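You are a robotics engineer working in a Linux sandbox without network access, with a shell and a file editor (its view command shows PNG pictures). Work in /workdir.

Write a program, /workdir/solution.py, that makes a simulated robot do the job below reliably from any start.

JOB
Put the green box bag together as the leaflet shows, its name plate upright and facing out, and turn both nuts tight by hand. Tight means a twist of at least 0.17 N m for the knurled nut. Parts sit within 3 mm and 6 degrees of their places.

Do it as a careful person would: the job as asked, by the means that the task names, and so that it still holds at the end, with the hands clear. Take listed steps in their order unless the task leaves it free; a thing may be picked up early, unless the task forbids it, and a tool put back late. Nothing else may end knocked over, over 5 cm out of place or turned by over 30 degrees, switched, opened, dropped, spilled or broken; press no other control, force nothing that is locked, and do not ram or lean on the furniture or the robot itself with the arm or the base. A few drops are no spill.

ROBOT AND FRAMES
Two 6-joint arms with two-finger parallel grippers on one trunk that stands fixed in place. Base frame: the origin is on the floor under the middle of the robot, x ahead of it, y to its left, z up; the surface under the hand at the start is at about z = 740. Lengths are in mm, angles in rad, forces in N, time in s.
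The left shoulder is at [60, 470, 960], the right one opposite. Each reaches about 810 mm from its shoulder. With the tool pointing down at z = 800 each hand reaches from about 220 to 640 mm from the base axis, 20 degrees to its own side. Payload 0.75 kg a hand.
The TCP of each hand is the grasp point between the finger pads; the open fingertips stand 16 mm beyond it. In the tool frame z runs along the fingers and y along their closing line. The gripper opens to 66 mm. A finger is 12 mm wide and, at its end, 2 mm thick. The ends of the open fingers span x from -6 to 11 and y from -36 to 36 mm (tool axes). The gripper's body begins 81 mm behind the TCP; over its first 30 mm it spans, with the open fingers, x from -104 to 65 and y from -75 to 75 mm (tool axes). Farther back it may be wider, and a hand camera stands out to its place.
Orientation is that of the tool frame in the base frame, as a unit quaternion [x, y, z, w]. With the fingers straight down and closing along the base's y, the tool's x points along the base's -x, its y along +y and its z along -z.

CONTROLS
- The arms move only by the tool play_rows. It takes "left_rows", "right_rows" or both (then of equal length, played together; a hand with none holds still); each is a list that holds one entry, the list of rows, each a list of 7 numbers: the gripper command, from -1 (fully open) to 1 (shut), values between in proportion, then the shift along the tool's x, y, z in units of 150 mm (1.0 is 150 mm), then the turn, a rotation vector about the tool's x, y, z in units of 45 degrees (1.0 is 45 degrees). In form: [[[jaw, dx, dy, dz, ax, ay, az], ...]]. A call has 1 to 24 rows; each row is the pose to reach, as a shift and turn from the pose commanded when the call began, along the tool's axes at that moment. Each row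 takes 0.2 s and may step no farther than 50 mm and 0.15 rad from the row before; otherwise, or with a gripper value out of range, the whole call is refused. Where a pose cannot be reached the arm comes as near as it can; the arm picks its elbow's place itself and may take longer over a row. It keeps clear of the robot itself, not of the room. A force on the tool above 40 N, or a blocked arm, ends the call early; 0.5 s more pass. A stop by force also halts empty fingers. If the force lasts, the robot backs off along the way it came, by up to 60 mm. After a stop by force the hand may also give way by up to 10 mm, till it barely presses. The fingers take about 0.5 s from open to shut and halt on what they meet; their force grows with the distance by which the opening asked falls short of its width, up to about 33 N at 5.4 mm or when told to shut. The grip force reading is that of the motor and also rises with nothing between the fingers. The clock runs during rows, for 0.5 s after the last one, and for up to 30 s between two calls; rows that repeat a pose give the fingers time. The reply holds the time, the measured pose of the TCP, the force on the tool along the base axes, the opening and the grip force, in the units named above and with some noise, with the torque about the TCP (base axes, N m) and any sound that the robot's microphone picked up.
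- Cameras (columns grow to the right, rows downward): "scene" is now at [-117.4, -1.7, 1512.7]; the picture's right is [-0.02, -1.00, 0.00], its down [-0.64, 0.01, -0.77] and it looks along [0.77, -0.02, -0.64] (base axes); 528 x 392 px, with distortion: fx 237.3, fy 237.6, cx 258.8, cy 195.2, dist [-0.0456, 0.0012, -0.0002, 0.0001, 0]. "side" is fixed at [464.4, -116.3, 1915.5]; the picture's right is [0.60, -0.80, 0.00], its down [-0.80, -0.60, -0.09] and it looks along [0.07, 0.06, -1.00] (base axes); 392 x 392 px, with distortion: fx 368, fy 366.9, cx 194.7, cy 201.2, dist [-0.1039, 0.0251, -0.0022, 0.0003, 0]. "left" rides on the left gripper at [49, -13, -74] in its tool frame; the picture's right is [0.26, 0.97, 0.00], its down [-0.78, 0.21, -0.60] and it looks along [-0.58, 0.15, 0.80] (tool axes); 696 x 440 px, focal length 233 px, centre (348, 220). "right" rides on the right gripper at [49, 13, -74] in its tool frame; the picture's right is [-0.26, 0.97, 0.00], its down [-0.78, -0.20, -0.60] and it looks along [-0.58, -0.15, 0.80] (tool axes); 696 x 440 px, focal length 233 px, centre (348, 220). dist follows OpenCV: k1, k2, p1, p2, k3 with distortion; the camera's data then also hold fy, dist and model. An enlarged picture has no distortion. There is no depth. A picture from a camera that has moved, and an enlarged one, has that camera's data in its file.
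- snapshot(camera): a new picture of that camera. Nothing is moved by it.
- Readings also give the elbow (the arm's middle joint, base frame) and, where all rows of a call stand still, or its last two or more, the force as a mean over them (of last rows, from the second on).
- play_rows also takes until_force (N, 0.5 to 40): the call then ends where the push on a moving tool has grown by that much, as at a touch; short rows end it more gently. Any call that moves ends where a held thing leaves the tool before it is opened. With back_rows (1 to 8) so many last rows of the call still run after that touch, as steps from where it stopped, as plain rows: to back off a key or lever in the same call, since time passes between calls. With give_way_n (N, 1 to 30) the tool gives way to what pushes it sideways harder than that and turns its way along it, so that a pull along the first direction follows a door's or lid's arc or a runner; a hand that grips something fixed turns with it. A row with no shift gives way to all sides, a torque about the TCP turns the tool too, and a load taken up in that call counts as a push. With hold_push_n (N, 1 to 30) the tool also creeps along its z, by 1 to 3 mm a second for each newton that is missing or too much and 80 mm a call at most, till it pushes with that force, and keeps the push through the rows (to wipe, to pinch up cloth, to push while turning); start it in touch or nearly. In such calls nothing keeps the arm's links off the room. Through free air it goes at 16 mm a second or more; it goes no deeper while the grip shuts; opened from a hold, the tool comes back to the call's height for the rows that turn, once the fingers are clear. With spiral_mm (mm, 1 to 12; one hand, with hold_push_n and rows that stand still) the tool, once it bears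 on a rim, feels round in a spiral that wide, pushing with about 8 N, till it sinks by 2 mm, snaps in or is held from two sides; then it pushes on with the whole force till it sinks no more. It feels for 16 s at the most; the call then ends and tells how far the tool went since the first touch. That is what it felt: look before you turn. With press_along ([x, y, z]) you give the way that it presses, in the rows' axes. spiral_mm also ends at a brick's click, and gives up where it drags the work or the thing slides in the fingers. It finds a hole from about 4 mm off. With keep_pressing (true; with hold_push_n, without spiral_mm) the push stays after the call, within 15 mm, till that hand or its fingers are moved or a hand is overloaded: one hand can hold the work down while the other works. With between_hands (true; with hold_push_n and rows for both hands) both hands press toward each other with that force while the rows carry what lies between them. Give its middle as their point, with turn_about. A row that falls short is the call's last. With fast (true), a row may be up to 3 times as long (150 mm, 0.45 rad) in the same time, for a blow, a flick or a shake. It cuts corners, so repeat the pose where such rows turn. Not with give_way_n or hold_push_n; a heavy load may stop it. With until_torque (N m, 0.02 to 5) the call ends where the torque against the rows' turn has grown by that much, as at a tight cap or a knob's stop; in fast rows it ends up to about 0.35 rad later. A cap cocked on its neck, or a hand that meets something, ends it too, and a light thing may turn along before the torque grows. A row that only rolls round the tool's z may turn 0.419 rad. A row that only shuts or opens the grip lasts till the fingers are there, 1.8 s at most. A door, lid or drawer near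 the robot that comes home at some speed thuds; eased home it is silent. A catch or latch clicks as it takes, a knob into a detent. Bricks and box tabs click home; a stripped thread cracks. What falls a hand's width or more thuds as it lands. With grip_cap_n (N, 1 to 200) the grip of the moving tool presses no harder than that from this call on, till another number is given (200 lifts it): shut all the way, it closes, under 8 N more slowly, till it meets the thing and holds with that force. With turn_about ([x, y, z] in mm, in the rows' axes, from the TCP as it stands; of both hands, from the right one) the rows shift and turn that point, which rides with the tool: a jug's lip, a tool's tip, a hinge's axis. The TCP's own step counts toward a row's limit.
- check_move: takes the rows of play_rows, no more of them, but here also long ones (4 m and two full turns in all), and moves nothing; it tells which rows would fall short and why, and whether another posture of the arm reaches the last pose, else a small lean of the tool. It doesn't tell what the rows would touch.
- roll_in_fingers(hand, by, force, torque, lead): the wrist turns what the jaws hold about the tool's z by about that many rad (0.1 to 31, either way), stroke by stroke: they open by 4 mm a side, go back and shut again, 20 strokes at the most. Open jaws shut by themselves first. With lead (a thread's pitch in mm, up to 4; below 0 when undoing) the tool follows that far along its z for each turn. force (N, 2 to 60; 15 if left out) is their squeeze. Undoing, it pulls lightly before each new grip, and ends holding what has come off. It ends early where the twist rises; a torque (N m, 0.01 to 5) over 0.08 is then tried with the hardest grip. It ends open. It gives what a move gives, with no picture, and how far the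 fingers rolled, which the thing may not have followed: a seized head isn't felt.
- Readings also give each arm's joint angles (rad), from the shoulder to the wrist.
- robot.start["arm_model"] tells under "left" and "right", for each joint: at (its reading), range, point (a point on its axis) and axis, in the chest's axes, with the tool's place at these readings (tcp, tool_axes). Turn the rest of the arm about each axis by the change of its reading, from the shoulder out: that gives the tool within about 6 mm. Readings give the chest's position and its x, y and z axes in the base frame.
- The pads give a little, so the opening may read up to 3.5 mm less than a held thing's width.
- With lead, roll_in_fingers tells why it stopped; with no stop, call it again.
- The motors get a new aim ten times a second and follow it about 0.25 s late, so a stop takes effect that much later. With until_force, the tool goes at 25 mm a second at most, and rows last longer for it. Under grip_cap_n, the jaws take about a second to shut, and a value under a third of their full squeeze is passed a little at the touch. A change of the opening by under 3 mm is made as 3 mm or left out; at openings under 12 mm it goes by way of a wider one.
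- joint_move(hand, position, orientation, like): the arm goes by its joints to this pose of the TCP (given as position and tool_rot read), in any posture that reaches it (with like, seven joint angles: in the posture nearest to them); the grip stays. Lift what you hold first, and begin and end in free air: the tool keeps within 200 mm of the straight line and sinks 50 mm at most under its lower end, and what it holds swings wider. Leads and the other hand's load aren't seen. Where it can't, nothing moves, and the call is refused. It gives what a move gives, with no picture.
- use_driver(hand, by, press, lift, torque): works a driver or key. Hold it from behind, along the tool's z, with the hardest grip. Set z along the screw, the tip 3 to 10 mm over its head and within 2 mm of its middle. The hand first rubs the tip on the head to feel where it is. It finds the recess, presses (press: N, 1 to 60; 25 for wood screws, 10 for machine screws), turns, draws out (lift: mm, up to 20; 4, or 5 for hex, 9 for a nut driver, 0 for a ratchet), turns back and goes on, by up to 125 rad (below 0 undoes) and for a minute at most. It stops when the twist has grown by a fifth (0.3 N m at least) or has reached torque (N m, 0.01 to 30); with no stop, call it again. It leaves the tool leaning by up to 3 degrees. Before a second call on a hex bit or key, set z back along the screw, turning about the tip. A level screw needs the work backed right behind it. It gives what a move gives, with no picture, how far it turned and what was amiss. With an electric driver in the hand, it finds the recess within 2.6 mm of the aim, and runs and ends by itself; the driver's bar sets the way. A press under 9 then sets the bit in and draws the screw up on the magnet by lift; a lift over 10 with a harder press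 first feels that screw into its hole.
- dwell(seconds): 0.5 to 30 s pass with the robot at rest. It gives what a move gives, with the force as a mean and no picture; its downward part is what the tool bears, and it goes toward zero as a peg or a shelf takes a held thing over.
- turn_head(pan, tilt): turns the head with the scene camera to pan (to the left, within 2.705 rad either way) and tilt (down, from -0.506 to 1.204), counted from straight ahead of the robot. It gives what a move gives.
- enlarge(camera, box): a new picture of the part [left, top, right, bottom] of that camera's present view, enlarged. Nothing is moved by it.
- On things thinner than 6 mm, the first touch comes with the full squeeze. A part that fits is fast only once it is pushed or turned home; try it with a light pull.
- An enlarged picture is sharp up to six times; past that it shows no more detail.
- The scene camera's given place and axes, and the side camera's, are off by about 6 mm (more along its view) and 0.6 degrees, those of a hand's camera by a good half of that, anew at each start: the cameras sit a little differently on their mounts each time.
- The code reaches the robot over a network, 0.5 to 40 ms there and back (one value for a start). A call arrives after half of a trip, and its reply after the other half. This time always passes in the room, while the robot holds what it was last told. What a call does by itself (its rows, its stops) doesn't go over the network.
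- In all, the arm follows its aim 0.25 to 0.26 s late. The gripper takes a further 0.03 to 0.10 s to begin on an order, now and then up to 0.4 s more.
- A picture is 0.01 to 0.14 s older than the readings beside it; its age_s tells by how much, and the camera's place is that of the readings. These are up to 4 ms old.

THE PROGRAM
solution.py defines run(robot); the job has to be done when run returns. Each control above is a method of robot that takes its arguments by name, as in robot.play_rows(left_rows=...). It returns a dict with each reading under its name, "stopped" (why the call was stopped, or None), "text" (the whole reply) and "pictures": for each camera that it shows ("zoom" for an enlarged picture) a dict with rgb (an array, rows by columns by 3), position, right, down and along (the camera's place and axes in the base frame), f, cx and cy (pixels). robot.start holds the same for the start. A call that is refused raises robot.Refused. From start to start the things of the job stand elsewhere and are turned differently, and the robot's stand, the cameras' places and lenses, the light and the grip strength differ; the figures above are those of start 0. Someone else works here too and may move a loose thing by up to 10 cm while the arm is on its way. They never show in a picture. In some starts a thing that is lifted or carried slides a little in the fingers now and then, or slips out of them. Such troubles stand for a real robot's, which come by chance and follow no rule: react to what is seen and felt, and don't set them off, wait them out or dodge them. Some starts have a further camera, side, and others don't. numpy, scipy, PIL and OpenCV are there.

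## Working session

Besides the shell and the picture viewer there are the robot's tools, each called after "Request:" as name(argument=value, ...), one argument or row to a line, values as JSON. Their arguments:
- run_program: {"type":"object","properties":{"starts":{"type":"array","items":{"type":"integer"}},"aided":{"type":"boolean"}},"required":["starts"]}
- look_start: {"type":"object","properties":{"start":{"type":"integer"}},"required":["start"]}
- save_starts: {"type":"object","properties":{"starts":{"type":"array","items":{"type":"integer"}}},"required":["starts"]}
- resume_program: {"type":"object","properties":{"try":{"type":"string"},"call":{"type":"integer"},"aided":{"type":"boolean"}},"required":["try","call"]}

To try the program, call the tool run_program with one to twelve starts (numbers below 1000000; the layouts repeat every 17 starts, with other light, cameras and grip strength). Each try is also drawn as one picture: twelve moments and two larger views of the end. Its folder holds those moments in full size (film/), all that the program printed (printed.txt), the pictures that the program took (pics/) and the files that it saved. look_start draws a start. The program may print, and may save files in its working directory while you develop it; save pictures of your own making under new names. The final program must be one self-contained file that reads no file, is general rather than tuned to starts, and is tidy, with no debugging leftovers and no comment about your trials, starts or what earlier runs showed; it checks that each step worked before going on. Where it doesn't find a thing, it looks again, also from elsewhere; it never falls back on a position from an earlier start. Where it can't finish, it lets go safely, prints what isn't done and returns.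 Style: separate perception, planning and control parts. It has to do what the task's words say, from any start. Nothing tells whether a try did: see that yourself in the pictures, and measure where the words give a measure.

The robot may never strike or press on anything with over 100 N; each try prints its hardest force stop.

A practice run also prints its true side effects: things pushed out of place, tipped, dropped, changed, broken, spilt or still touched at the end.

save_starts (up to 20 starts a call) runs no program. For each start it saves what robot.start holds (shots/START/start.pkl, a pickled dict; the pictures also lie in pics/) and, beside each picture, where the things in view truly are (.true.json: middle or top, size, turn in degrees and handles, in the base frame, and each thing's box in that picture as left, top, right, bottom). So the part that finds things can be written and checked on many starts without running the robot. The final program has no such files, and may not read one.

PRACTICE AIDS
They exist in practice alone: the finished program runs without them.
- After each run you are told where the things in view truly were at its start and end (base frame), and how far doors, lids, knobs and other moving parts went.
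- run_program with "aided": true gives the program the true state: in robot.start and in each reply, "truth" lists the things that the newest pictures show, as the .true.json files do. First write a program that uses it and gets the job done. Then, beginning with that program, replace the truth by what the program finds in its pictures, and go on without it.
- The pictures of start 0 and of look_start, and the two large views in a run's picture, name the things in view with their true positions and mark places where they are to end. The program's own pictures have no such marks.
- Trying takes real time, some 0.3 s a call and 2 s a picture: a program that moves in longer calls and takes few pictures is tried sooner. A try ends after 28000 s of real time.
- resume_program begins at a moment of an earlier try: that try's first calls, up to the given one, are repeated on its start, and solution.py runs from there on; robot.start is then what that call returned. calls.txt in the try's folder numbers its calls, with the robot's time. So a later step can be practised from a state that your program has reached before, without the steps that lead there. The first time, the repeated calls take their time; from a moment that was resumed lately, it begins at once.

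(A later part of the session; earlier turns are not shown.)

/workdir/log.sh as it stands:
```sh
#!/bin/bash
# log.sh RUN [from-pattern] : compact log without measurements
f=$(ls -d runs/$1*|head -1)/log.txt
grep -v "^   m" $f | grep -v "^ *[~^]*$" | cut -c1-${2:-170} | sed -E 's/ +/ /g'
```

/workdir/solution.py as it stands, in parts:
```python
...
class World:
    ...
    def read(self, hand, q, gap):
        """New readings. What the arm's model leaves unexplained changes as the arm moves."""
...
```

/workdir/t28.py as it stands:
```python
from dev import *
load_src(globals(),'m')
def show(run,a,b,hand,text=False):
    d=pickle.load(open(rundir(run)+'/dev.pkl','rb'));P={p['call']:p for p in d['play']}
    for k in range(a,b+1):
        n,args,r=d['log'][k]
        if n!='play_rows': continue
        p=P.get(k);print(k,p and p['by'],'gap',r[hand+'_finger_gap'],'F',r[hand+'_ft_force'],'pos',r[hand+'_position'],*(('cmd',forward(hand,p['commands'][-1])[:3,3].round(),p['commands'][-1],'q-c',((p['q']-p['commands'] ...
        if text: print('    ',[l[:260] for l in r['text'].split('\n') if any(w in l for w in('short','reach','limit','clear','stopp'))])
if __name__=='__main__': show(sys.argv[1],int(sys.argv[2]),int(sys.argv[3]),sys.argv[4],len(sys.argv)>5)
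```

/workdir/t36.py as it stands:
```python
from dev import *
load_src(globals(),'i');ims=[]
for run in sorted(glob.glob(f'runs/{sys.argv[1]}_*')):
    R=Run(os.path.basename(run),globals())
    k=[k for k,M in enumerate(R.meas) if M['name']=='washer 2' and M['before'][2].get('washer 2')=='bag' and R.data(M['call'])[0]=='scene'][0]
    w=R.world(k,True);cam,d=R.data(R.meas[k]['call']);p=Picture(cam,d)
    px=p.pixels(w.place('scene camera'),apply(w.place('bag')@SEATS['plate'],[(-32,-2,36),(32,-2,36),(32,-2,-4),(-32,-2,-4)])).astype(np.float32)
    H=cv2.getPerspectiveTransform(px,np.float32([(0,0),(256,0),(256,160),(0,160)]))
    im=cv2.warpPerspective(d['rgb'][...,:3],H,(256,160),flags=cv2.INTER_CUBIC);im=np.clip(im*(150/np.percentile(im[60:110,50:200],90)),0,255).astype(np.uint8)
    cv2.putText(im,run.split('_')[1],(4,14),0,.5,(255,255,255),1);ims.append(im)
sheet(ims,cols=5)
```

Request:
run_program(
  starts=[103,104,105,106,107,108,109,110,111,112,113,114],
)

```text
start 103: the program ran to its end; ended at 1536 s after 839 calls; force stops 0; side effects: none; picture: runs/040_start103/film.png
truly, at the start (base frame, mm): bag lining middle [583.0, 114.0, 788.0], turned -83.0 degrees; divider middle [475.0, 372.0, 791.0], turned -100.0 degrees; divider middle [462.0, 305.0, 791.0], turned -100.0 degrees; mirror panel middle [449.0, 234.0, 790.0], turned -100.0 degrees; name plate middle [437.0, 167.0, 762.0], turned -100.0 degrees; bag rim middle [448.0, -338.0, 757.0], turned -90.0 degrees; bag handle middle [596.0, -385.0, 776.0], turned -54.0 degrees; leather washer middle [280.0, -220.0, 744.0], turned -94.0 degrees; leather washer middle [655.0, -176.0, 744.0], turned -83.0 degrees; knurled nut middle [329.0, 106.0, 751.0], turned -43.0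 degrees; knurled nut middle [254.0, 134.0, 751.0], turned 4.0 degrees; box bag middle [466.0, -50.0, 807.0], turned -90.0 degrees; panel holder middle [456.0, 272.0, 752.0], turned -100.0 degrees; rim rest middle [448.0, -338.0, 747.0], turned -90.0 degrees
truly, at the end (base frame, mm): bag lining middle [267.0, -4.0, 797.0], turned -93.0 degrees; divider middle [269.0, 30.0, 798.0], turned -3.0 degrees; divider middle [265.0, -38.0, 798.0], turned -3.0 degrees; mirror panel middle [267.0, -4.0, 797.0], turned -93.0 degrees; name plate middle [230.0, -1.0, 825.0], turned -93.0 degrees; bag rim middle [268.0, -3.0, 847.0], turned -93.0 degrees; bag handle middle [267.0, -4.0, 887.0], turned -93.0 degrees; leather washer middle [262.0, -98.0, 860.0], turned -66.0 degrees; leather washer middle [273.0, 91.0, 860.0], turned -87.0 degrees; knurled nut middle [273.0, 92.0, 876.0], turned -6.0 degrees; knurled nut middle [262.0, -98.0, 876.0], turned -61.0 degrees
Done: the bag is put together, and both nuts are tight

start 104: the program ran to its end; ended at 1863 s after 1062 calls; force stops 0; side effects: none; picture: runs/040_start104/film.png
truly, at the start (base frame, mm): bag lining middle [588.0, 159.0, 788.0], turned 85.0 degrees; divider middle [457.0, 359.0, 791.0], turned -93.0 degrees; divider middle [454.0, 291.0, 791.0], turned -93.0 degrees; mirror panel middle [451.0, 219.0, 790.0], turned -93.0 degrees; name plate middle [448.0, 151.0, 762.0], turned -93.0 degrees; bag rim middle [414.0, -318.0, 757.0], turned -67.0 degrees; bag handle middle [654.0, -138.0, 776.0], turned 94.0 degrees; leather washer middle [533.0, -350.0, 744.0], turned -54.0 degrees; leather washer middle [620.0, -328.0, 744.0], turned 160.0 degrees; knurled nut middle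 [383.0, -4.0, 751.0], turned -18.0 degrees; knurled nut middle [343.0, 98.0, 751.0], turned -4.0 degrees; box bag middle [466.0, -50.0, 807.0], turned -90.0 degrees; panel holder middle [453.0, 257.0, 752.0], turned -93.0 degrees; rim rest middle [414.0, -318.0, 747.0], turned -67.0 degrees
truly, at the end (base frame, mm): bag lining middle [262.0, -5.0, 797.0], turned 82.0 degrees; divider middle [267.0, 29.0, 798.0], turned -8.0 degrees; divider middle [258.0, -39.0, 798.0], turned -8.0 degrees; mirror panel middle [263.0, -5.0, 797.0], turned -98.0 degrees; name plate middle [224.0, 0.0, 826.0], turned -98.0 degrees; bag rim middle [262.0, -4.0, 847.0], turned -98.0 degrees; bag handle middle [261.0, -5.0, 886.0], turned 82.0 degrees; leather washer middle [248.0, -99.0, 860.0], turned 119.0 degrees; leather washer middle [276.0, 90.0, 860.0], turned 147.0 degrees; knurled nut middle [275.0, 89.0, 876.0], turned -134.0 degrees; knurled nut middle [248.0, -99.0, 876.0], turned -11.0 degrees
Setback: the right arm was stopped: stopped in row 7 (right hand): the held thing left the tool; the commanded pose is now the measured one
Done: the bag is put together, and both nuts are tight

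start 105: the program ran to its end; ended at 1478 s after 822 calls; force stops 0; side effects: none; picture: runs/040_start105/film.png
truly, at the start (base frame, mm): bag lining middle [599.0, 172.0, 788.0], turned 144.0 degrees; divider middle [392.0, 278.0, 791.0], turned -83.0 degrees; divider middle [401.0, 211.0, 791.0], turned -83.0 degrees; mirror panel middle [410.0, 140.0, 790.0], turned -83.0 degrees; name plate middle [419.0, 72.0, 762.0], turned -83.0 degrees; bag rim middle [416.0, -352.0, 757.0], turned -104.0 degrees; bag handle middle [563.0, -286.0, 776.0], turned -86.0 degrees; leather washer middle [622.0, -232.0, 744.0], turned 41.0 degrees; leather washer middle [319.0, -195.0, 744.0], turned 73.0 degrees; knurled nut middle [263.0, -13.0, 751.0], turned 49.0 degrees; knurled nut middle [317.0, 200.0, 751.0], turned 123.0 degrees; box bag middle [466.0, -100.0, 807.0], turned -90.0 degrees; panel holder middle [406.0, 177.0, 752.0], turned -83.0 degrees; rim rest middle [416.0, -352.0, 747.0], turned -104.0 degrees
truly, at the end (base frame, mm): bag lining middle [247.0, 0.0, 796.0], turned 90.0 degrees; divider middle [247.0, 34.0, 798.0], turned 0.0 degrees; divider middle [246.0, -35.0, 798.0], turned 0.0 degrees; mirror panel middle [246.0, 0.0, 797.0], turned -91.0 degrees; name plate middle [209.0, 0.0, 825.0], turned -90.0 degrees; bag rim middle [247.0, 0.0, 847.0], turned -90.0 degrees; bag handle middle [247.0, 0.0, 886.0], turned -90.0 degrees; leather washer middle [246.0, -95.0, 860.0], turned 126.0 degrees; leather washer middle [247.0, 95.0, 860.0], turned -18.0 degrees; knurled nut middle [248.0, 95.0, 875.0], turned 36.0 degrees; knurled nut middle [246.0, -95.0, 876.0], turned 58.0 degrees
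Done: the bag is put together, and both nuts are tight

start 106: the program ran to its end; ended at 1703 s after 941 calls; force stops 0; side effects: none; picture: runs/040_start106/film.png
truly, at the start (base frame, mm): bag lining middle [594.0, 210.0, 788.0], turned 16.0 degrees; divider middle [466.0, 395.0, 791.0], turned -98.0 degrees; divider middle [457.0, 328.0, 791.0], turned -98.0 degrees; mirror panel middle [447.0, 256.0, 790.0], turned -98.0 degrees; name plate middle [437.0, 189.0, 762.0], turned -98.0 degrees; bag rim middle [566.0, -291.0, 757.0], turned -75.0 degrees; bag handle middle [701.0, -202.0, 776.0], turned 84.0 degrees; leather washer middle [565.0, 55.0, 744.0], turned -76.0 degrees; leather washer middle [548.0, -98.0, 744.0], turned 128.0 degrees; knurled nut middle [261.0, 43.0, 751.0], turned 165.0 degrees; knurled nut middle [263.0, 231.0, 751.0], turned 172.0 degrees; box bag middle [466.0, 0.0, 807.0], turned -90.0 degrees; panel holder middle [452.0, 294.0, 752.0], turned -98.0 degrees; rim rest middle [566.0, -291.0, 747.0], turned -75.0 degrees
truly, at the end (base frame, mm): bag lining middle [252.0, 15.0, 797.0], turned 89.0 degrees; divider middle [253.0, 49.0, 798.0], turned -1.0 degrees; divider middle [251.0, -20.0, 798.0], turned -1.0 degrees; mirror panel middle [252.0, 15.0, 797.0], turned -91.0 degrees; name plate middle [215.0, 15.0, 825.0], turned -91.0 degrees; bag rim middle [253.0, 15.0, 847.0], turned 89.0 degrees; bag handle middle [253.0, 15.0, 886.0], turned -91.0 degrees; leather washer middle [255.0, 110.0, 860.0], turned -101.0 degrees; leather washer middle [251.0, -80.0, 860.0], turned -175.0 degrees; knurled nut middle [255.0, 110.0, 875.0], turned 155.0 degrees; knurled nut middle [250.0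, -80.0, 876.0], turned 71.0 degrees
Setback: the left arm was stopped: stopped in row 5 (left hand): the held thing left the tool; the commanded pose is now the measured one
Done: the bag is put together, and both nuts are tight

start 107: the program ran to its end; ended at 1606 s after 905 calls; force stops 0; side effects: none; picture: runs/040_start107/film.png
truly, at the start (base frame, mm): bag lining middle [608.0, 251.0, 788.0], turned 93.0 degrees; divider middle [469.0, 488.0, 791.0], turned -82.0 degrees; divider middle [478.0, 421.0, 791.0], turned -82.0 degrees; mirror panel middle [488.0, 350.0, 790.0], turned -82.0 degrees; name plate middle [497.0, 282.0, 762.0], turned -82.0 degrees; bag rim middle [485.0, -254.0, 757.0], turned -107.0 degrees; bag handle middle [618.0, -158.0, 776.0], turned -79.0 degrees; leather washer middle [685.0, -225.0, 744.0], turned -77.0 degrees; leather washer middle [557.0, -4.0, 744.0], turned -163.0 degrees; knurled nut middle [481.0, 215.0, 751.0], turned 162.0 degrees; knurled nut middle [328.0, 242.0, 751.0], turned -159.0 degrees; panel holder middle [483.0, 387.0, 752.0], turned -82.0 degrees; box bag middle [466.0, 50.0, 807.0], turned -90.0 degrees
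truly, at the end (base frame, mm): bag lining middle [254.0, 15.0, 797.0], turned -92.0 degrees; divider middle [255.0, 49.0, 798.0], turned -3.0 degrees; divider middle [252.0, -19.0, 798.0], turned -3.0 degrees; mirror panel middle [254.0, 15.0, 797.0], turned -92.0 degrees; name plate middle [216.0, 16.0, 825.0], turned -93.0 degrees; bag rim middle [254.0, 16.0, 847.0], turned 87.0 degrees; bag handle middle [255.0, 15.0, 886.0], turned 88.0 degrees; leather washer middle [250.0, -80.0, 860.0], turned -67.0 degrees; leather washer middle [259.0, 109.0, 860.0], turned 130.0 degrees; knurled nut middle [250.0, -80.0, 876.0], turned -160.0 degrees; knurled nut middle [259.0, 110.0, 875.0], turned 7.0 degrees
Done: the bag is put together, and both nuts are tight

start 108: the program ran to its end; ended at 1706 s after 998 calls; force stops 0; side effects: none; picture: runs/040_start108/film.png
truly, at the start (base frame, mm): bag lining middle [600.0, 43.0, 788.0], turned -101.0 degrees; divider middle [550.0, 381.0, 791.0], turned -101.0 degrees; divider middle [537.0, 314.0, 791.0], turned -101.0 degrees; mirror panel middle [524.0, 243.0, 790.0], turned -101.0 degrees; name plate middle [512.0, 176.0, 762.0], turned -101.0 degrees; bag rim middle [526.0, -354.0, 757.0], turned -86.0 degrees; bag handle middle [286.0, -89.0, 776.0], turned -87.0 degrees; leather washer middle [642.0, -166.0, 744.0], turned 48.0 degrees; leather washer middle [379.0, -247.0, 744.0], turned 67.0 degrees; knurled nut middle [380.0, -74.0, 751.0], turned 72.0 degrees; knurled nut middle [365.0, 197.0, 751.0], turned -173.0 degrees; box bag middle [466.0, -50.0, 807.0], turned -90.0 degrees; rim rest middle [526.0, -354.0, 747.0], turned -86.0 degrees; panel holder middle [531.0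, 281.0, 752.0], turned -101.0 degrees
truly, at the end (base frame, mm): bag lining middle [264.0, 11.0, 797.0], turned -90.0 degrees; divider middle [264.0, 45.0, 798.0], turned 0.0 degrees; divider middle [264.0, -23.0, 798.0], turned 1.0 degrees; mirror panel middle [264.0, 11.0, 797.0], turned -90.0 degrees; name plate middle [227.0, 11.0, 826.0], turned -90.0 degrees; bag rim middle [265.0, 12.0, 847.0], turned 90.0 degrees; bag handle middle [264.0, 11.0, 886.0], turned -90.0 degrees; leather washer middle [264.0, 106.0, 860.0], turned 21.0 degrees; leather washer middle [265.0, -84.0, 860.0], turned -113.0 degrees; knurled nut middle [265.0, -84.0, 876.0], turned 15.0 degrees; knurled nut middle [264.0, 106.0, 876.0], turned -178.0 degrees
Done: the bag is put together, and both nuts are tight

start 109: the program ran to its end; ended at 1759 s after 968 calls; force stops 0; side effects: none; picture: runs/040_start109/film.png
truly, at the start (base frame, mm): bag lining middle [291.0, 301.0, 788.0], turned 169.0 degrees; divider middle [571.0, 272.0, 791.0], turned -99.0 degrees; divider middle [560.0, 205.0, 791.0], turned -99.0 degrees; mirror panel middle [549.0, 134.0, 790.0], turned -99.0 degrees; name plate middle [539.0, 67.0, 762.0], turned -99.0 degrees; bag rim middle [373.0, -364.0, 757.0], turned -88.0 degrees; bag handle middle [684.0, -414.0, 776.0], turned 132.0 degrees; leather washer middle [646.0, -161.0, 744.0], turned 144.0 degrees; knurled nut middle [331.0, -49.0, 751.0], turned 102.0 degrees; knurled nut middle [445.0, 186.0, 751.0], turned 162.0 degrees; box bag middle [466.0, -100.0, 807.0], turned -90.0 degrees; panel holder middle [555.0, 171.0, 752.0], turned -99.0 degrees; rim rest middle [373.0, -364.0, 747.0], turned -88.0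 degrees
truly, at the end (base frame, mm): bag lining middle [240.0, 8.0, 797.0], turned 87.0 degrees; divider middle [243.0, 42.0, 798.0], turned -3.0 degrees; divider middle [239.0, -26.0, 798.0], turned -3.0 degrees; mirror panel middle [241.0, 8.0, 797.0], turned 87.0 degrees; name plate middle [203.0, 10.0, 825.0], turned -93.0 degrees; bag rim middle [240.0, 9.0, 847.0], turned -93.0 degrees; bag handle middle [240.0, 8.0, 886.0], turned -93.0 degrees; leather washer middle [245.0, 103.0, 860.0], turned -160.0 degrees; leather washer middle [235.0, -86.0, 860.0], turned -11.0 degrees; knurled nut middle [235.0, -87.0, 876.0], turned -118.0 degrees; knurled nut middle [246.0, 103.0, 876.0], turned 146.0 degrees; rim rest middle [373.0, -364.0, 747.0], turned -88.0 degrees
Done: the bag is put together, and both nuts are tight

start 110: the program ran to its end; ended at 1734 s after 1025 calls; force stops 0; side effects: none; picture: runs/040_start110/film.png
truly, at the start (base frame, mm): bag lining middle [666.0, 189.0, 788.0], turned 89.0 degrees; divider middle [475.0, 242.0, 791.0], turned -90.0 degrees; divider middle [475.0, 174.0, 791.0], turned -90.0 degrees; mirror panel middle [475.0, 102.0, 790.0], turned -90.0 degrees; name plate middle [475.0, 34.0, 762.0], turned -90.0 degrees; bag rim middle [468.0, -419.0, 757.0], turned -64.0 degrees; bag handle middle [610.0, -421.0, 776.0], turned 89.0 degrees; leather washer middle [379.0, -188.0, 744.0], turned -98.0 degrees; leather washer middle [231.0, -283.0, 744.0], turned -81.0 degrees; knurled nut middle [421.0, 9.0, 751.0], turned 5.0 degrees; knurled nut middle [353.0, 19.0, 751.0], turned -105.0 degrees; box bag middle [466.0, -150.0, 807.0], turned -90.0 degrees; panel holder middle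 [475.0, 140.0, 752.0], turned -90.0 degrees
truly, at the end (base frame, mm): bag lining middle [245.0, -3.0, 796.0], turned 85.0 degrees; divider middle [248.0, 31.0, 798.0], turned -5.0 degrees; divider middle [242.0, -38.0, 798.0], turned -5.0 degrees; mirror panel middle [246.0, -4.0, 797.0], turned -95.0 degrees; name plate middle [208.0, 0.0, 825.0], turned -95.0 degrees; bag rim middle [247.0, -2.0, 847.0], turned -95.0 degrees; bag handle middle [245.0, -4.0, 886.0], turned 85.0 degrees; leather washer middle [255.0, 91.0, 860.0], turned 50.0 degrees; leather washer middle [238.0, -98.0, 860.0], turned -178.0 degrees; knurled nut middle [237.0, -98.0, 875.0], turned 126.0 degrees; knurled nut middle [254.0, 92.0, 876.0], turned -64.0 degrees
Setback: the left hand doesn't see the washer 1
Done: the bag is put together, and both nuts are tight

start 111: the program ran to its end; ended at 1649 s after 904 calls; force stops 0; side effects: none; picture: runs/040_start111/film.png
truly, at the start (base frame, mm): bag lining middle [583.0, 89.0, 788.0], turned 88.0 degrees; divider middle [485.0, 336.0, 791.0], turned -86.0 degrees; divider middle [490.0, 268.0, 791.0], turned -86.0 degrees; mirror panel middle [495.0, 196.0, 790.0], turned -86.0 degrees; name plate middle [500.0, 128.0, 762.0], turned -86.0 degrees; bag rim middle [410.0, -346.0, 757.0], turned -98.0 degrees; bag handle middle [644.0, -423.0, 776.0], turned -163.0 degrees; leather washer middle [633.0, -89.0, 744.0], turned -86.0 degrees; leather washer middle [390.0, -173.0, 744.0], turned 104.0 degrees; knurled nut middle [333.0, 175.0, 751.0], turned 145.0 degrees; knurled nut middle [419.0, 167.0, 751.0], turned 116.0 degrees; box bag middle [466.0, -100.0, 807.0], turned -90.0 degrees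; rim rest middle [410.0, -346.0, 747.0], turned -98.0 degrees; peg board middle [450.0, 985.0, 747.0], turned -90.0 degrees
truly, at the end (base frame, mm): bag lining middle [259.0, 12.0, 797.0], turned 89.0 degrees; divider middle [260.0, 46.0, 798.0], turned -2.0 degrees; divider middle [258.0, -23.0, 798.0], turned -1.0 degrees; mirror panel middle [258.0, 12.0, 797.0], turned -92.0 degrees; name plate middle [221.0, 12.0, 825.0], turned -91.0 degrees; bag rim middle [259.0, 11.0, 847.0], turned 89.0 degrees; bag handle middle [259.0, 11.0, 886.0], turned -91.0 degrees; leather washer middle [262.0, 107.0, 860.0], turned -101.0 degrees; leather washer middle [257.0, -84.0, 860.0], turned -77.0 degrees; knurled nut middle [262.0, 106.0, 876.0], turned -178.0 degrees; knurled nut middle [257.0, -83.0, 876.0], turned -16.0 degrees
Setback: the nut 2 isn't where it was
Done: the bag is put together, and both nuts are tight

start 112: the program ran to its end; ended at 1616 s after 911 calls; force stops 0; side effects: none; picture: runs/040_start112/film.png
truly, at the start (base frame, mm): bag lining middle [644.0, 156.0, 788.0], turned -78.0 degrees; divider middle [536.0, 371.0, 791.0], turned -104.0 degrees; divider middle [519.0, 306.0, 791.0], turned -104.0 degrees; mirror panel middle [501.0, 236.0, 790.0], turned -104.0 degrees; name plate middle [484.0, 170.0, 762.0], turned -104.0 degrees; bag rim middle [518.0, -327.0, 757.0], turned -98.0 degrees; bag handle middle [679.0, -149.0, 776.0], turned -104.0 degrees; leather washer middle [319.0, -112.0, 744.0], turned -81.0 degrees; leather washer middle [390.0, -217.0, 744.0], turned 101.0 degrees; knurled nut middle [397.0, 160.0, 751.0], turned -116.0 degrees; knurled nut middle [281.0, 201.0, 751.0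], turned 102.0 degrees; box bag middle [516.0, -50.0, 807.0], turned -90.0 degrees; panel holder middle [511.0, 273.0, 752.0], turned -104.0 degrees; rim rest middle [518.0, -327.0, 747.0], turned -98.0 degrees
truly, at the end (base frame, mm): bag lining middle [262.0, 6.0, 797.0], turned -93.0 degrees; divider middle [264.0, 40.0, 798.0], turned -3.0 degrees; divider middle [261.0, -28.0, 798.0], turned -3.0 degrees; mirror panel middle [263.0, 7.0, 797.0], turned -93.0 degrees; name plate middle [223.0, 8.0, 825.0], turned -93.0 degrees; bag rim middle [262.0, 6.0, 847.0], turned 87.0 degrees; bag handle middle [261.0, 6.0, 887.0], turned -93.0 degrees; leather washer middle [256.0, -88.0, 860.0], turned 104.0 degrees; leather washer middle [266.0, 102.0, 860.0], turned -21.0 degrees; knurled nut middle [257.0, -88.0, 876.0], turned -138.0 degrees; knurled nut middle [266.0, 102.0, 876.0], turned -28.0 degrees
Done: the bag is put together, and both nuts are tight

start 113: the program ran to its end; ended at 1846 s after 1044 calls; force stops 0; side effects: none; picture: runs/040_start113/film.png
truly, at the start (base frame, mm): bag lining middle [684.0, 226.0, 788.0], turned -148.0 degrees; divider middle [513.0, 377.0, 791.0], turned -82.0 degrees; divider middle [522.0, 309.0, 791.0], turned -82.0 degrees; mirror panel middle [531.0, 238.0, 790.0], turned -82.0 degrees; name plate middle [540.0, 171.0, 762.0], turned -82.0 degrees; bag rim middle [540.0, -338.0, 757.0], turned -96.0 degrees; bag handle middle [710.0, -345.0, 776.0], turned -108.0 degrees; leather washer middle [655.0, -116.0, 744.0], turned 101.0 degrees; leather washer middle [288.0, -291.0, 744.0], turned -151.0 degrees; knurled nut middle [332.0, 84.0, 751.0], turned 61.0 degrees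; knurled nut middle [324.0, 281.0, 751.0], turned 122.0 degrees; box bag middle [516.0, -50.0, 807.0], turned -90.0 degrees; rim rest middle [540.0, -338.0, 747.0], turned -96.0 degrees
truly, at the end (base frame, mm): bag lining middle [256.0, 4.0, 797.0], turned 86.0 degrees; divider middle [258.0, 37.0, 798.0], turned -4.0 degrees; divider middle [254.0, -31.0, 798.0], turned -4.0 degrees; mirror panel middle [256.0, 3.0, 797.0], turned -94.0 degrees; name plate middle [218.0, 6.0, 826.0], turned -94.0 degrees; bag rim middle [257.0, 5.0, 847.0], turned 86.0 degrees; bag handle middle [256.0, 4.0, 887.0], turned 86.0 degrees; leather washer middle [263.0, 99.0, 860.0], turned 91.0 degrees; leather washer middle [249.0, -90.0, 860.0], turned -75.0 degrees; knurled nut middle [249.0, -91.0, 876.0], turned -125.0 degrees; knurled nut middle [263.0, 99.0, 876.0], turned 112.0 degrees
Setback: the plate isn't held the way that was planned
Done: the bag is put together, and both nuts are tight

start 114: the program ran to its end; ended at 2055 s after 1162 calls; force stops 1, the hardest at 40 N; side effects: none; picture: runs/040_start114/film.png
truly, at the start (base frame, mm): bag lining middle [593.0, 220.0, 788.0], turned 95.0 degrees; divider middle [442.0, 419.0, 791.0], turned -75.0 degrees; divider middle [459.0, 353.0, 791.0], turned -75.0 degrees; mirror panel middle [478.0, 283.0, 790.0], turned -75.0 degrees; name plate middle [495.0, 218.0, 762.0], turned -75.0 degrees; bag rim middle [459.0, -258.0, 757.0], turned -72.0 degrees; bag handle middle [641.0, -137.0, 776.0], turned -86.0 degrees; leather washer middle [294.0, -25.0, 744.0], turned -69.0 degrees; leather washer middle [621.0, 94.0, 744.0], turned -77.0 degrees; knurled nut middle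 [376.0, 138.0, 751.0], turned -100.0 degrees; knurled nut middle [374.0, 199.0, 751.0], turned -119.0 degrees; box bag middle [466.0, 50.0, 807.0], turned -90.0 degrees; rim rest middle [459.0, -258.0, 747.0], turned -72.0 degrees; panel holder middle [468.0, 320.0, 752.0], turned -75.0 degrees
truly, at the end (base frame, mm): bag lining middle [260.0, 11.0, 797.0], turned 87.0 degrees; divider middle [262.0, 46.0, 798.0], turned -3.0 degrees; divider middle [258.0, -22.0, 798.0], turned -3.0 degrees; mirror panel middle [260.0, 12.0, 797.0], turned -93.0 degrees; name plate middle [223.0, 13.0, 825.0], turned -93.0 degrees; bag rim middle [261.0, 12.0, 847.0], turned -92.0 degrees; bag handle middle [261.0, 11.0, 886.0], turned -92.0 degrees; leather washer middle [265.0, 106.0, 860.0], turned -72.0 degrees; leather washer middle [256.0, -84.0, 860.0], turned -85.0 degrees; knurled nut middle [256.0, -83.0, 876.0], turned -164.0 degrees; knurled nut middle [265.0, 107.0, 875.0], turned -125.0 degrees
Setback: the left hand doesn't see the lining
Setback: the plate isn't held the way that was planned
Setback: the left arm was stopped: stopped in row 1 (left hand): the force on the tool passed its limit at 40 N (the readings are from after the stop); the commanded pose is now the measured one
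Done: the bag is put together, and both nuts are tight
```

```bash
cd /workdir; python3 t36.py 040; for r in runs/040*; do echo -n "${r#runs/040_} "; grep -B1 -h "== tighten" <(grep "_turn_firmly\|== tighten" $r/log.txt) | grep _turn | sed -E 's/.*gap [0-9.]+ //' | awk '{m=0; for(i=1;i<=NF;i++) if($i>m) m=$i; printf "%s/%s ", m,$NF}'; echo -n "; "; done; echo; for s in 113 114; do ./log.sh 040_start$s 200 | grep -v "settle\|review_table\|SOUND\|likely_spots\|_take_anew\|_turn_firmly\|move_by\|STOP\|READ" | sed -n '/fit c.*mirror/,/fit c.*plate/p' | cut -c1-110; done
```

```text
start103 35/35 36/36 ; start104 29/17 35/35 ; start105 35/35 35/35 ; start106 37/37 35/35 ; start107 36/36 37/37 ; start108 35/35 34/34 ; start109 37/37 38/38 ; start110 44/44 27/16 ; start111 27/13 34/34 ; start112 35/35 42/42 ; start113 44/44 42/42 ; start114 38/38 36/36 ; 
== fit c266-307 7s ('mirror',) t=571 clock 556.5 [ 0.6 0.15 0.29 -0.24 0.4 0.37]
 take c310-325 0s plate left lean 10 gap 2.9 off [-0. -0.22 0.31 0.45 -0.04 0.15]
== _seating c325-325 0s left lean 10 pinch [ 0. 0. 27.] w3.5 cost 1.9 goal [0. 0. 0 slip 0.3 0.5
Setback: the plate isn't held the way that was planned
== _seating c335-335 0s NONE slip 11.7 88.3
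 relay c335-335 1s plate picks 1 left lean 10 pinch [ 0. 0. 27.] w3.5 cost 2.7 goal [294. 194. 764.] tilt 96 y
 set_down c335-344 3s left F [2.2, -1.1, -1.7]
 height_in_bag c350-351 0s plate None
 identify c377-377 4s plate True [280. 219. 741.] tilt 90 yaw 91 unread {'divider 2', 'plate', 'divider 1'} m2
 take c377-389 0s plate left lean 50 gap 48.9 off [-2.99 -0.03 5.45 -0.21 0.06 -0.12]
== _seating c389-389 0s left lean 50 pinch [ 0. 0. 26.] w50 cost 2.4 goal [0. 0. 0. slip 6.2 0.2
 _sinks_to c405-406 0s True [0.61 0.08] Fz 0.2
 _sinks_to c406-408 0s True [2.38 0.87] Fz -1.8
 _engage c393-410 1s True height 16.3
 _sinks_to c410-411 0s True [0.39 0.1 ] Fz 0.6
 height_in_bag c417-418 0s plate -0.2
== fit c335-418 19s ('plate',) t=795 clock 785.4 [-0.22 -0.07 -0.17 0.3 -0.16 0.04]
== fit c253-294 6s ('mirror',) t=573 clock 543.5 [ 0.21 0.09 0.19 -0.2 0.41 -0.12]
 take c297-312 0s plate left lean 0 gap 2.9 off [ 1.42 -0.12 0.03 -0.11 0.21 0.07]
== _seating c312-312 0s left lean 0 pinch [ 0. 0. 27.] w3.5 cost 2.0 goal [0. 0. 0. slip 1.3 0.2
 _sinks_to c323-324 0s False [1.42 4.4 ] Fz 5.1
 _engage c315-324 0s False height 32.3
 _sinks_to c342-343 0s True [0.62 2.96] Fz 2.0
 _sinks_to c343-345 0s False [3.65 6.9 ] Fz 4.7
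 _engage c327-345 2s False height 23.4
Setback: the plate isn't held the way that was planned
== _seating c356-356 0s NONE slip 7.2 64.3
 relay c356-356 1s plate picks 1 left lean 0 pinch [ 0. 0. 27.] w3.5 cost 2.7 goal [245. 247. 758.] tilt 71 ya
 set_down c356-364 2s left F [0.3, -0.1, -2.7]
 height_in_bag c369-370 0s plate None
 identify c396-396 3s plate True [266. 226. 742.] tilt 90 yaw -13 unread {'divider 1', 'divider 2'} m2.09 e0.9
Setback: the left arm was stopped: stopped in row 1 (left hand): the force on the tool passed its limit at 40 
 take c417-430 0s plate left lean 40 gap 49.0 off [-0.68 0.32 1.92 -0.5 -0.76 0.64]
== _seating c430-430 0s left lean 40 pinch [ 0. -2.65 26. ] w50 cost 3.1 goal [0. slip 1.7 1.1
 _sinks_to c443-444 0s True [1. 0.24] Fz 1.8
 _sinks_to c444-446 0s True [3.66 3.83] Fz -2.6
 _engage c433-448 1s True height 19.8
 _sinks_to c448-449 0s True [0.58 0.22] Fz 0.8
 height_in_bag c455-456 0s plate -0.3
== fit c414-456 7s ('plate',) t=897 clock 856.9 [ 0.42 -0.1 -0.27 0.57 0.24 -0.02]
```

View /workdir/pics/m.png

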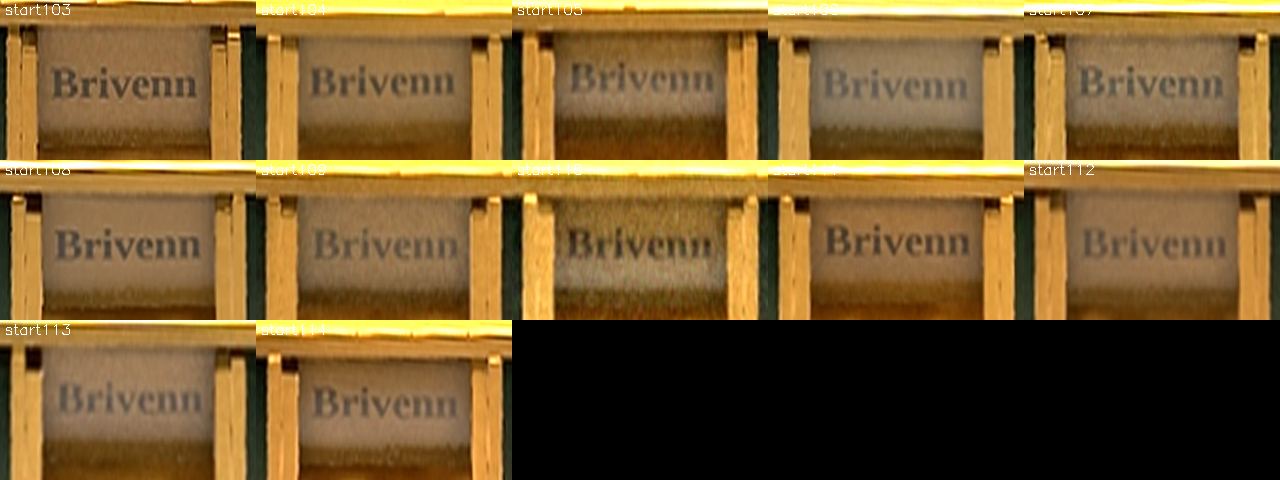

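```bash
cd /workdir && cat mk.sh && ./mk.sh m && wc -l solution.py && python3 -c "import ast;ast.parse(open('solution.py').read())" && grep -n -i "devhook\|pickle\|open(\|truth\|dev\.pkl" solution.py; python3 t28.py 040_start114 400 416 left
```

```text
#!/bin/bash
# mk.sh LASTLETTER extra files...
u=$1; shift
fs=$(for f in src/*.py; do b=$(basename $f); [[ "${b:0:1}" < "$u" || "${b:0:1}" == "$u" ]] && echo $f; done)
cat $fs "$@" > solution.py; python3 -m py_compile solution.py
3123 solution.py
401 pause gap 65.7 F [-1.3, 0.3, 0.5] pos [279.9, 296.0, 772.4] cmd [285. 292. 774.] [0.2  0.39 2.49 1.34 0.73 0.36] q-c [-11.   4.  11.  -9.   4.  -6.]
402 settle gap 65.7 F [-1.6, 0.1, 1.5] pos [282.9, 281.2, 759.8] cmd [287. 278. 762.] [0.25 0.44 2.48 1.45 0.7  0.29] q-c [-10.   7.  10.  -2.   6.  -9.]
403 settle gap 65.7 F [-0.3, -0.5, 1.6] pos [283.9, 279.5, 761.2] cmd [287. 278. 763.] [0.26 0.44 2.48 1.45 0.7  0.29] q-c [-5.  7.  5. -3.  6.  1.]
404 settle gap 65.7 F [-0.5, 0.4, 0.7] pos [282.3, 279.7, 761.8] cmd [287. 279. 763.] [0.25 0.43 2.48 1.45 0.7  0.29] q-c [ 1.  2. 11.  5.  0. -2.]
405 settle gap 65.7 F [-1.7, 1.0, 1.5] pos [283.3, 281.0, 762.1] cmd [288. 279. 763.] [0.25 0.43 2.48 1.44 0.71 0.29] q-c [-3.  2.  8. -7.  3.  2.]
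407 follow gap 66.0 F [-4.4, 13.3, 24.9] pos [282.7, 276.4, 756.3] cmd [286. 273. 755.] [0.28 0.47 2.47 1.5  0.69 0.25] q-c [-14.  -4.  10. -14.  12.   0.]
408 shut gap 49.0 F [0.4, 0.4, 0.2] pos [283.9, 275.3, 756.6] cmd [286. 273. 755.] [0.28 0.47 2.47 1.5  0.69 0.25] q-c [-13.  -2.   7. -10.  14.   1.]
409 pause gap 61.9 F [0.6, -0.5, 0.7] pos [283.7, 275.2, 756.7] cmd [284. 275. 757.] [0.26 0.47 2.48 1.49 0.71 0.25] q-c [ 1. -0. -0. -2.  0.  0.]
410 None gap 61.9 F [0.8, 0.0, -1.4] pos [239.0, 580.8, 1047.5]
411 follow gap 61.9 F [0.4, -0.5, -0.9] pos [197.7, 619.0, 1053.5] cmd [ 199.  619. 1059.] [-0.82 -0.54  2.08 -0.    1.57 -0.52] q-c [-13.  10.  11.  11.  -1. -10.]
413 pause gap 65.9 F [0.2, 0.0, -0.2] pos [199.4, 619.9, 1049.2] cmd [ 200.  620. 1050.] [-0.82 -0.51  2.09  0.    1.57 -0.52] q-c [-4.  1.  2.  3.  0. -4.]
414 pause gap 65.9 F [0.1, 1.2, 1.0] pos [199.3, 619.9, 1049.0] cmd [ 200.  620. 1050.] [-0.82 -0.51  2.09  0.    1.57 -0.52] q-c [ 2.  5.  6. -1.  1.  5.]
```

```bash
cd /workdir; ls runs | tail -30; ls src exp
```

```text
038_start21
038_start22
038_start23
038_start24
038_start25
038_start26
038_start27
038_start28
039_start29
039_start30
039_start31
039_start32
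039_start33
039_start34
039_start35
039_start36
039_start38
039_start45
040_start103
040_start104
040_start105
040_start106
040_start107
040_start108
040_start109
040_start110
040_start111
040_start112
040_start113
040_start114
exp:
devhook.py
droplab.py
drops.py
e1.py
e2.py
e3.py
e4.py
e5.py
e6.py
e7.py
lib0.py
lib1.py
models0.py
nut1.py
nutlab.py
resume.py
strip.py

src:
a_geometry.py
b_shapes.py
c_parts.py
d_robot.py
e_edges.py
f_world.py
g_search.py
h_eyes.py
i_planning.py
j_plans.py
k_control.py
l_hands.py
m_job.py
```

```bash
cd /workdir && grep -n -i "stop\|force" runs/040_start114/calls.txt | head -20; sed -n 405,412p runs/040_start114/calls.txt | cut -c1-300; sed -n 1,60p solution.py
```

```text
405 771.2 s play_rows
406 771.2 s enlarge
407 772.8 s play_rows
408 773.6 s play_rows
409 775.2 s play_rows
410 780.8 s play_rows
411 781.9 s play_rows
412 782.7 s joint_move
"""Puts the green box bag together as its leaflet shows, and turns both nuts tight.

Models      the shapes of the parts, how they are held and where they sit; the arms and fingers
Perception  finds things by colour, measures them by their edges, and learns the arms' and cameras' errors
Planning    chooses hand, grip and way, by other places on the table where a part has to change hands or be righted
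Control     moves the arms in spite of sag and friction, puts parts in by sight, turns the nuts by feel
The job     takes the steps in order, checks each, and tries anew after a setback
"""

from contextlib import contextmanager
from copy import copy
from functools import lru_cache
from itertools import islice

import cv2
import numpy as np
from scipy.spatial import ConvexHull
from scipy.spatial.transform import Rotation


class Setback(Exception):
    """A look, a plan or a move didn't work out."""


# =============================================================================
# Geometry: poses are 4 x 4 matrices, lengths in mm, angles in rad
# =============================================================================

DEG = np.pi / 180
X, Y, UP = np.eye(3)


def turn(vector):
    return cv2.Rodrigues(np.asarray(vector, float))[0]


def rot_x(angle):
    return turn([angle, 0, 0])


def rot_y(angle):
    return turn([0, angle, 0])


def rot_z(angle):
    return turn([0, 0, angle])


def turn_vector(matrix):
    return Rotation.from_matrix(matrix).as_rotvec()


def pose(place=(0, 0, 0), axes=None):
    result = np.eye(4)
    result[:3, 3] = place
    if axes is not None:
        result[:3, :3] = axes
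    return result
```

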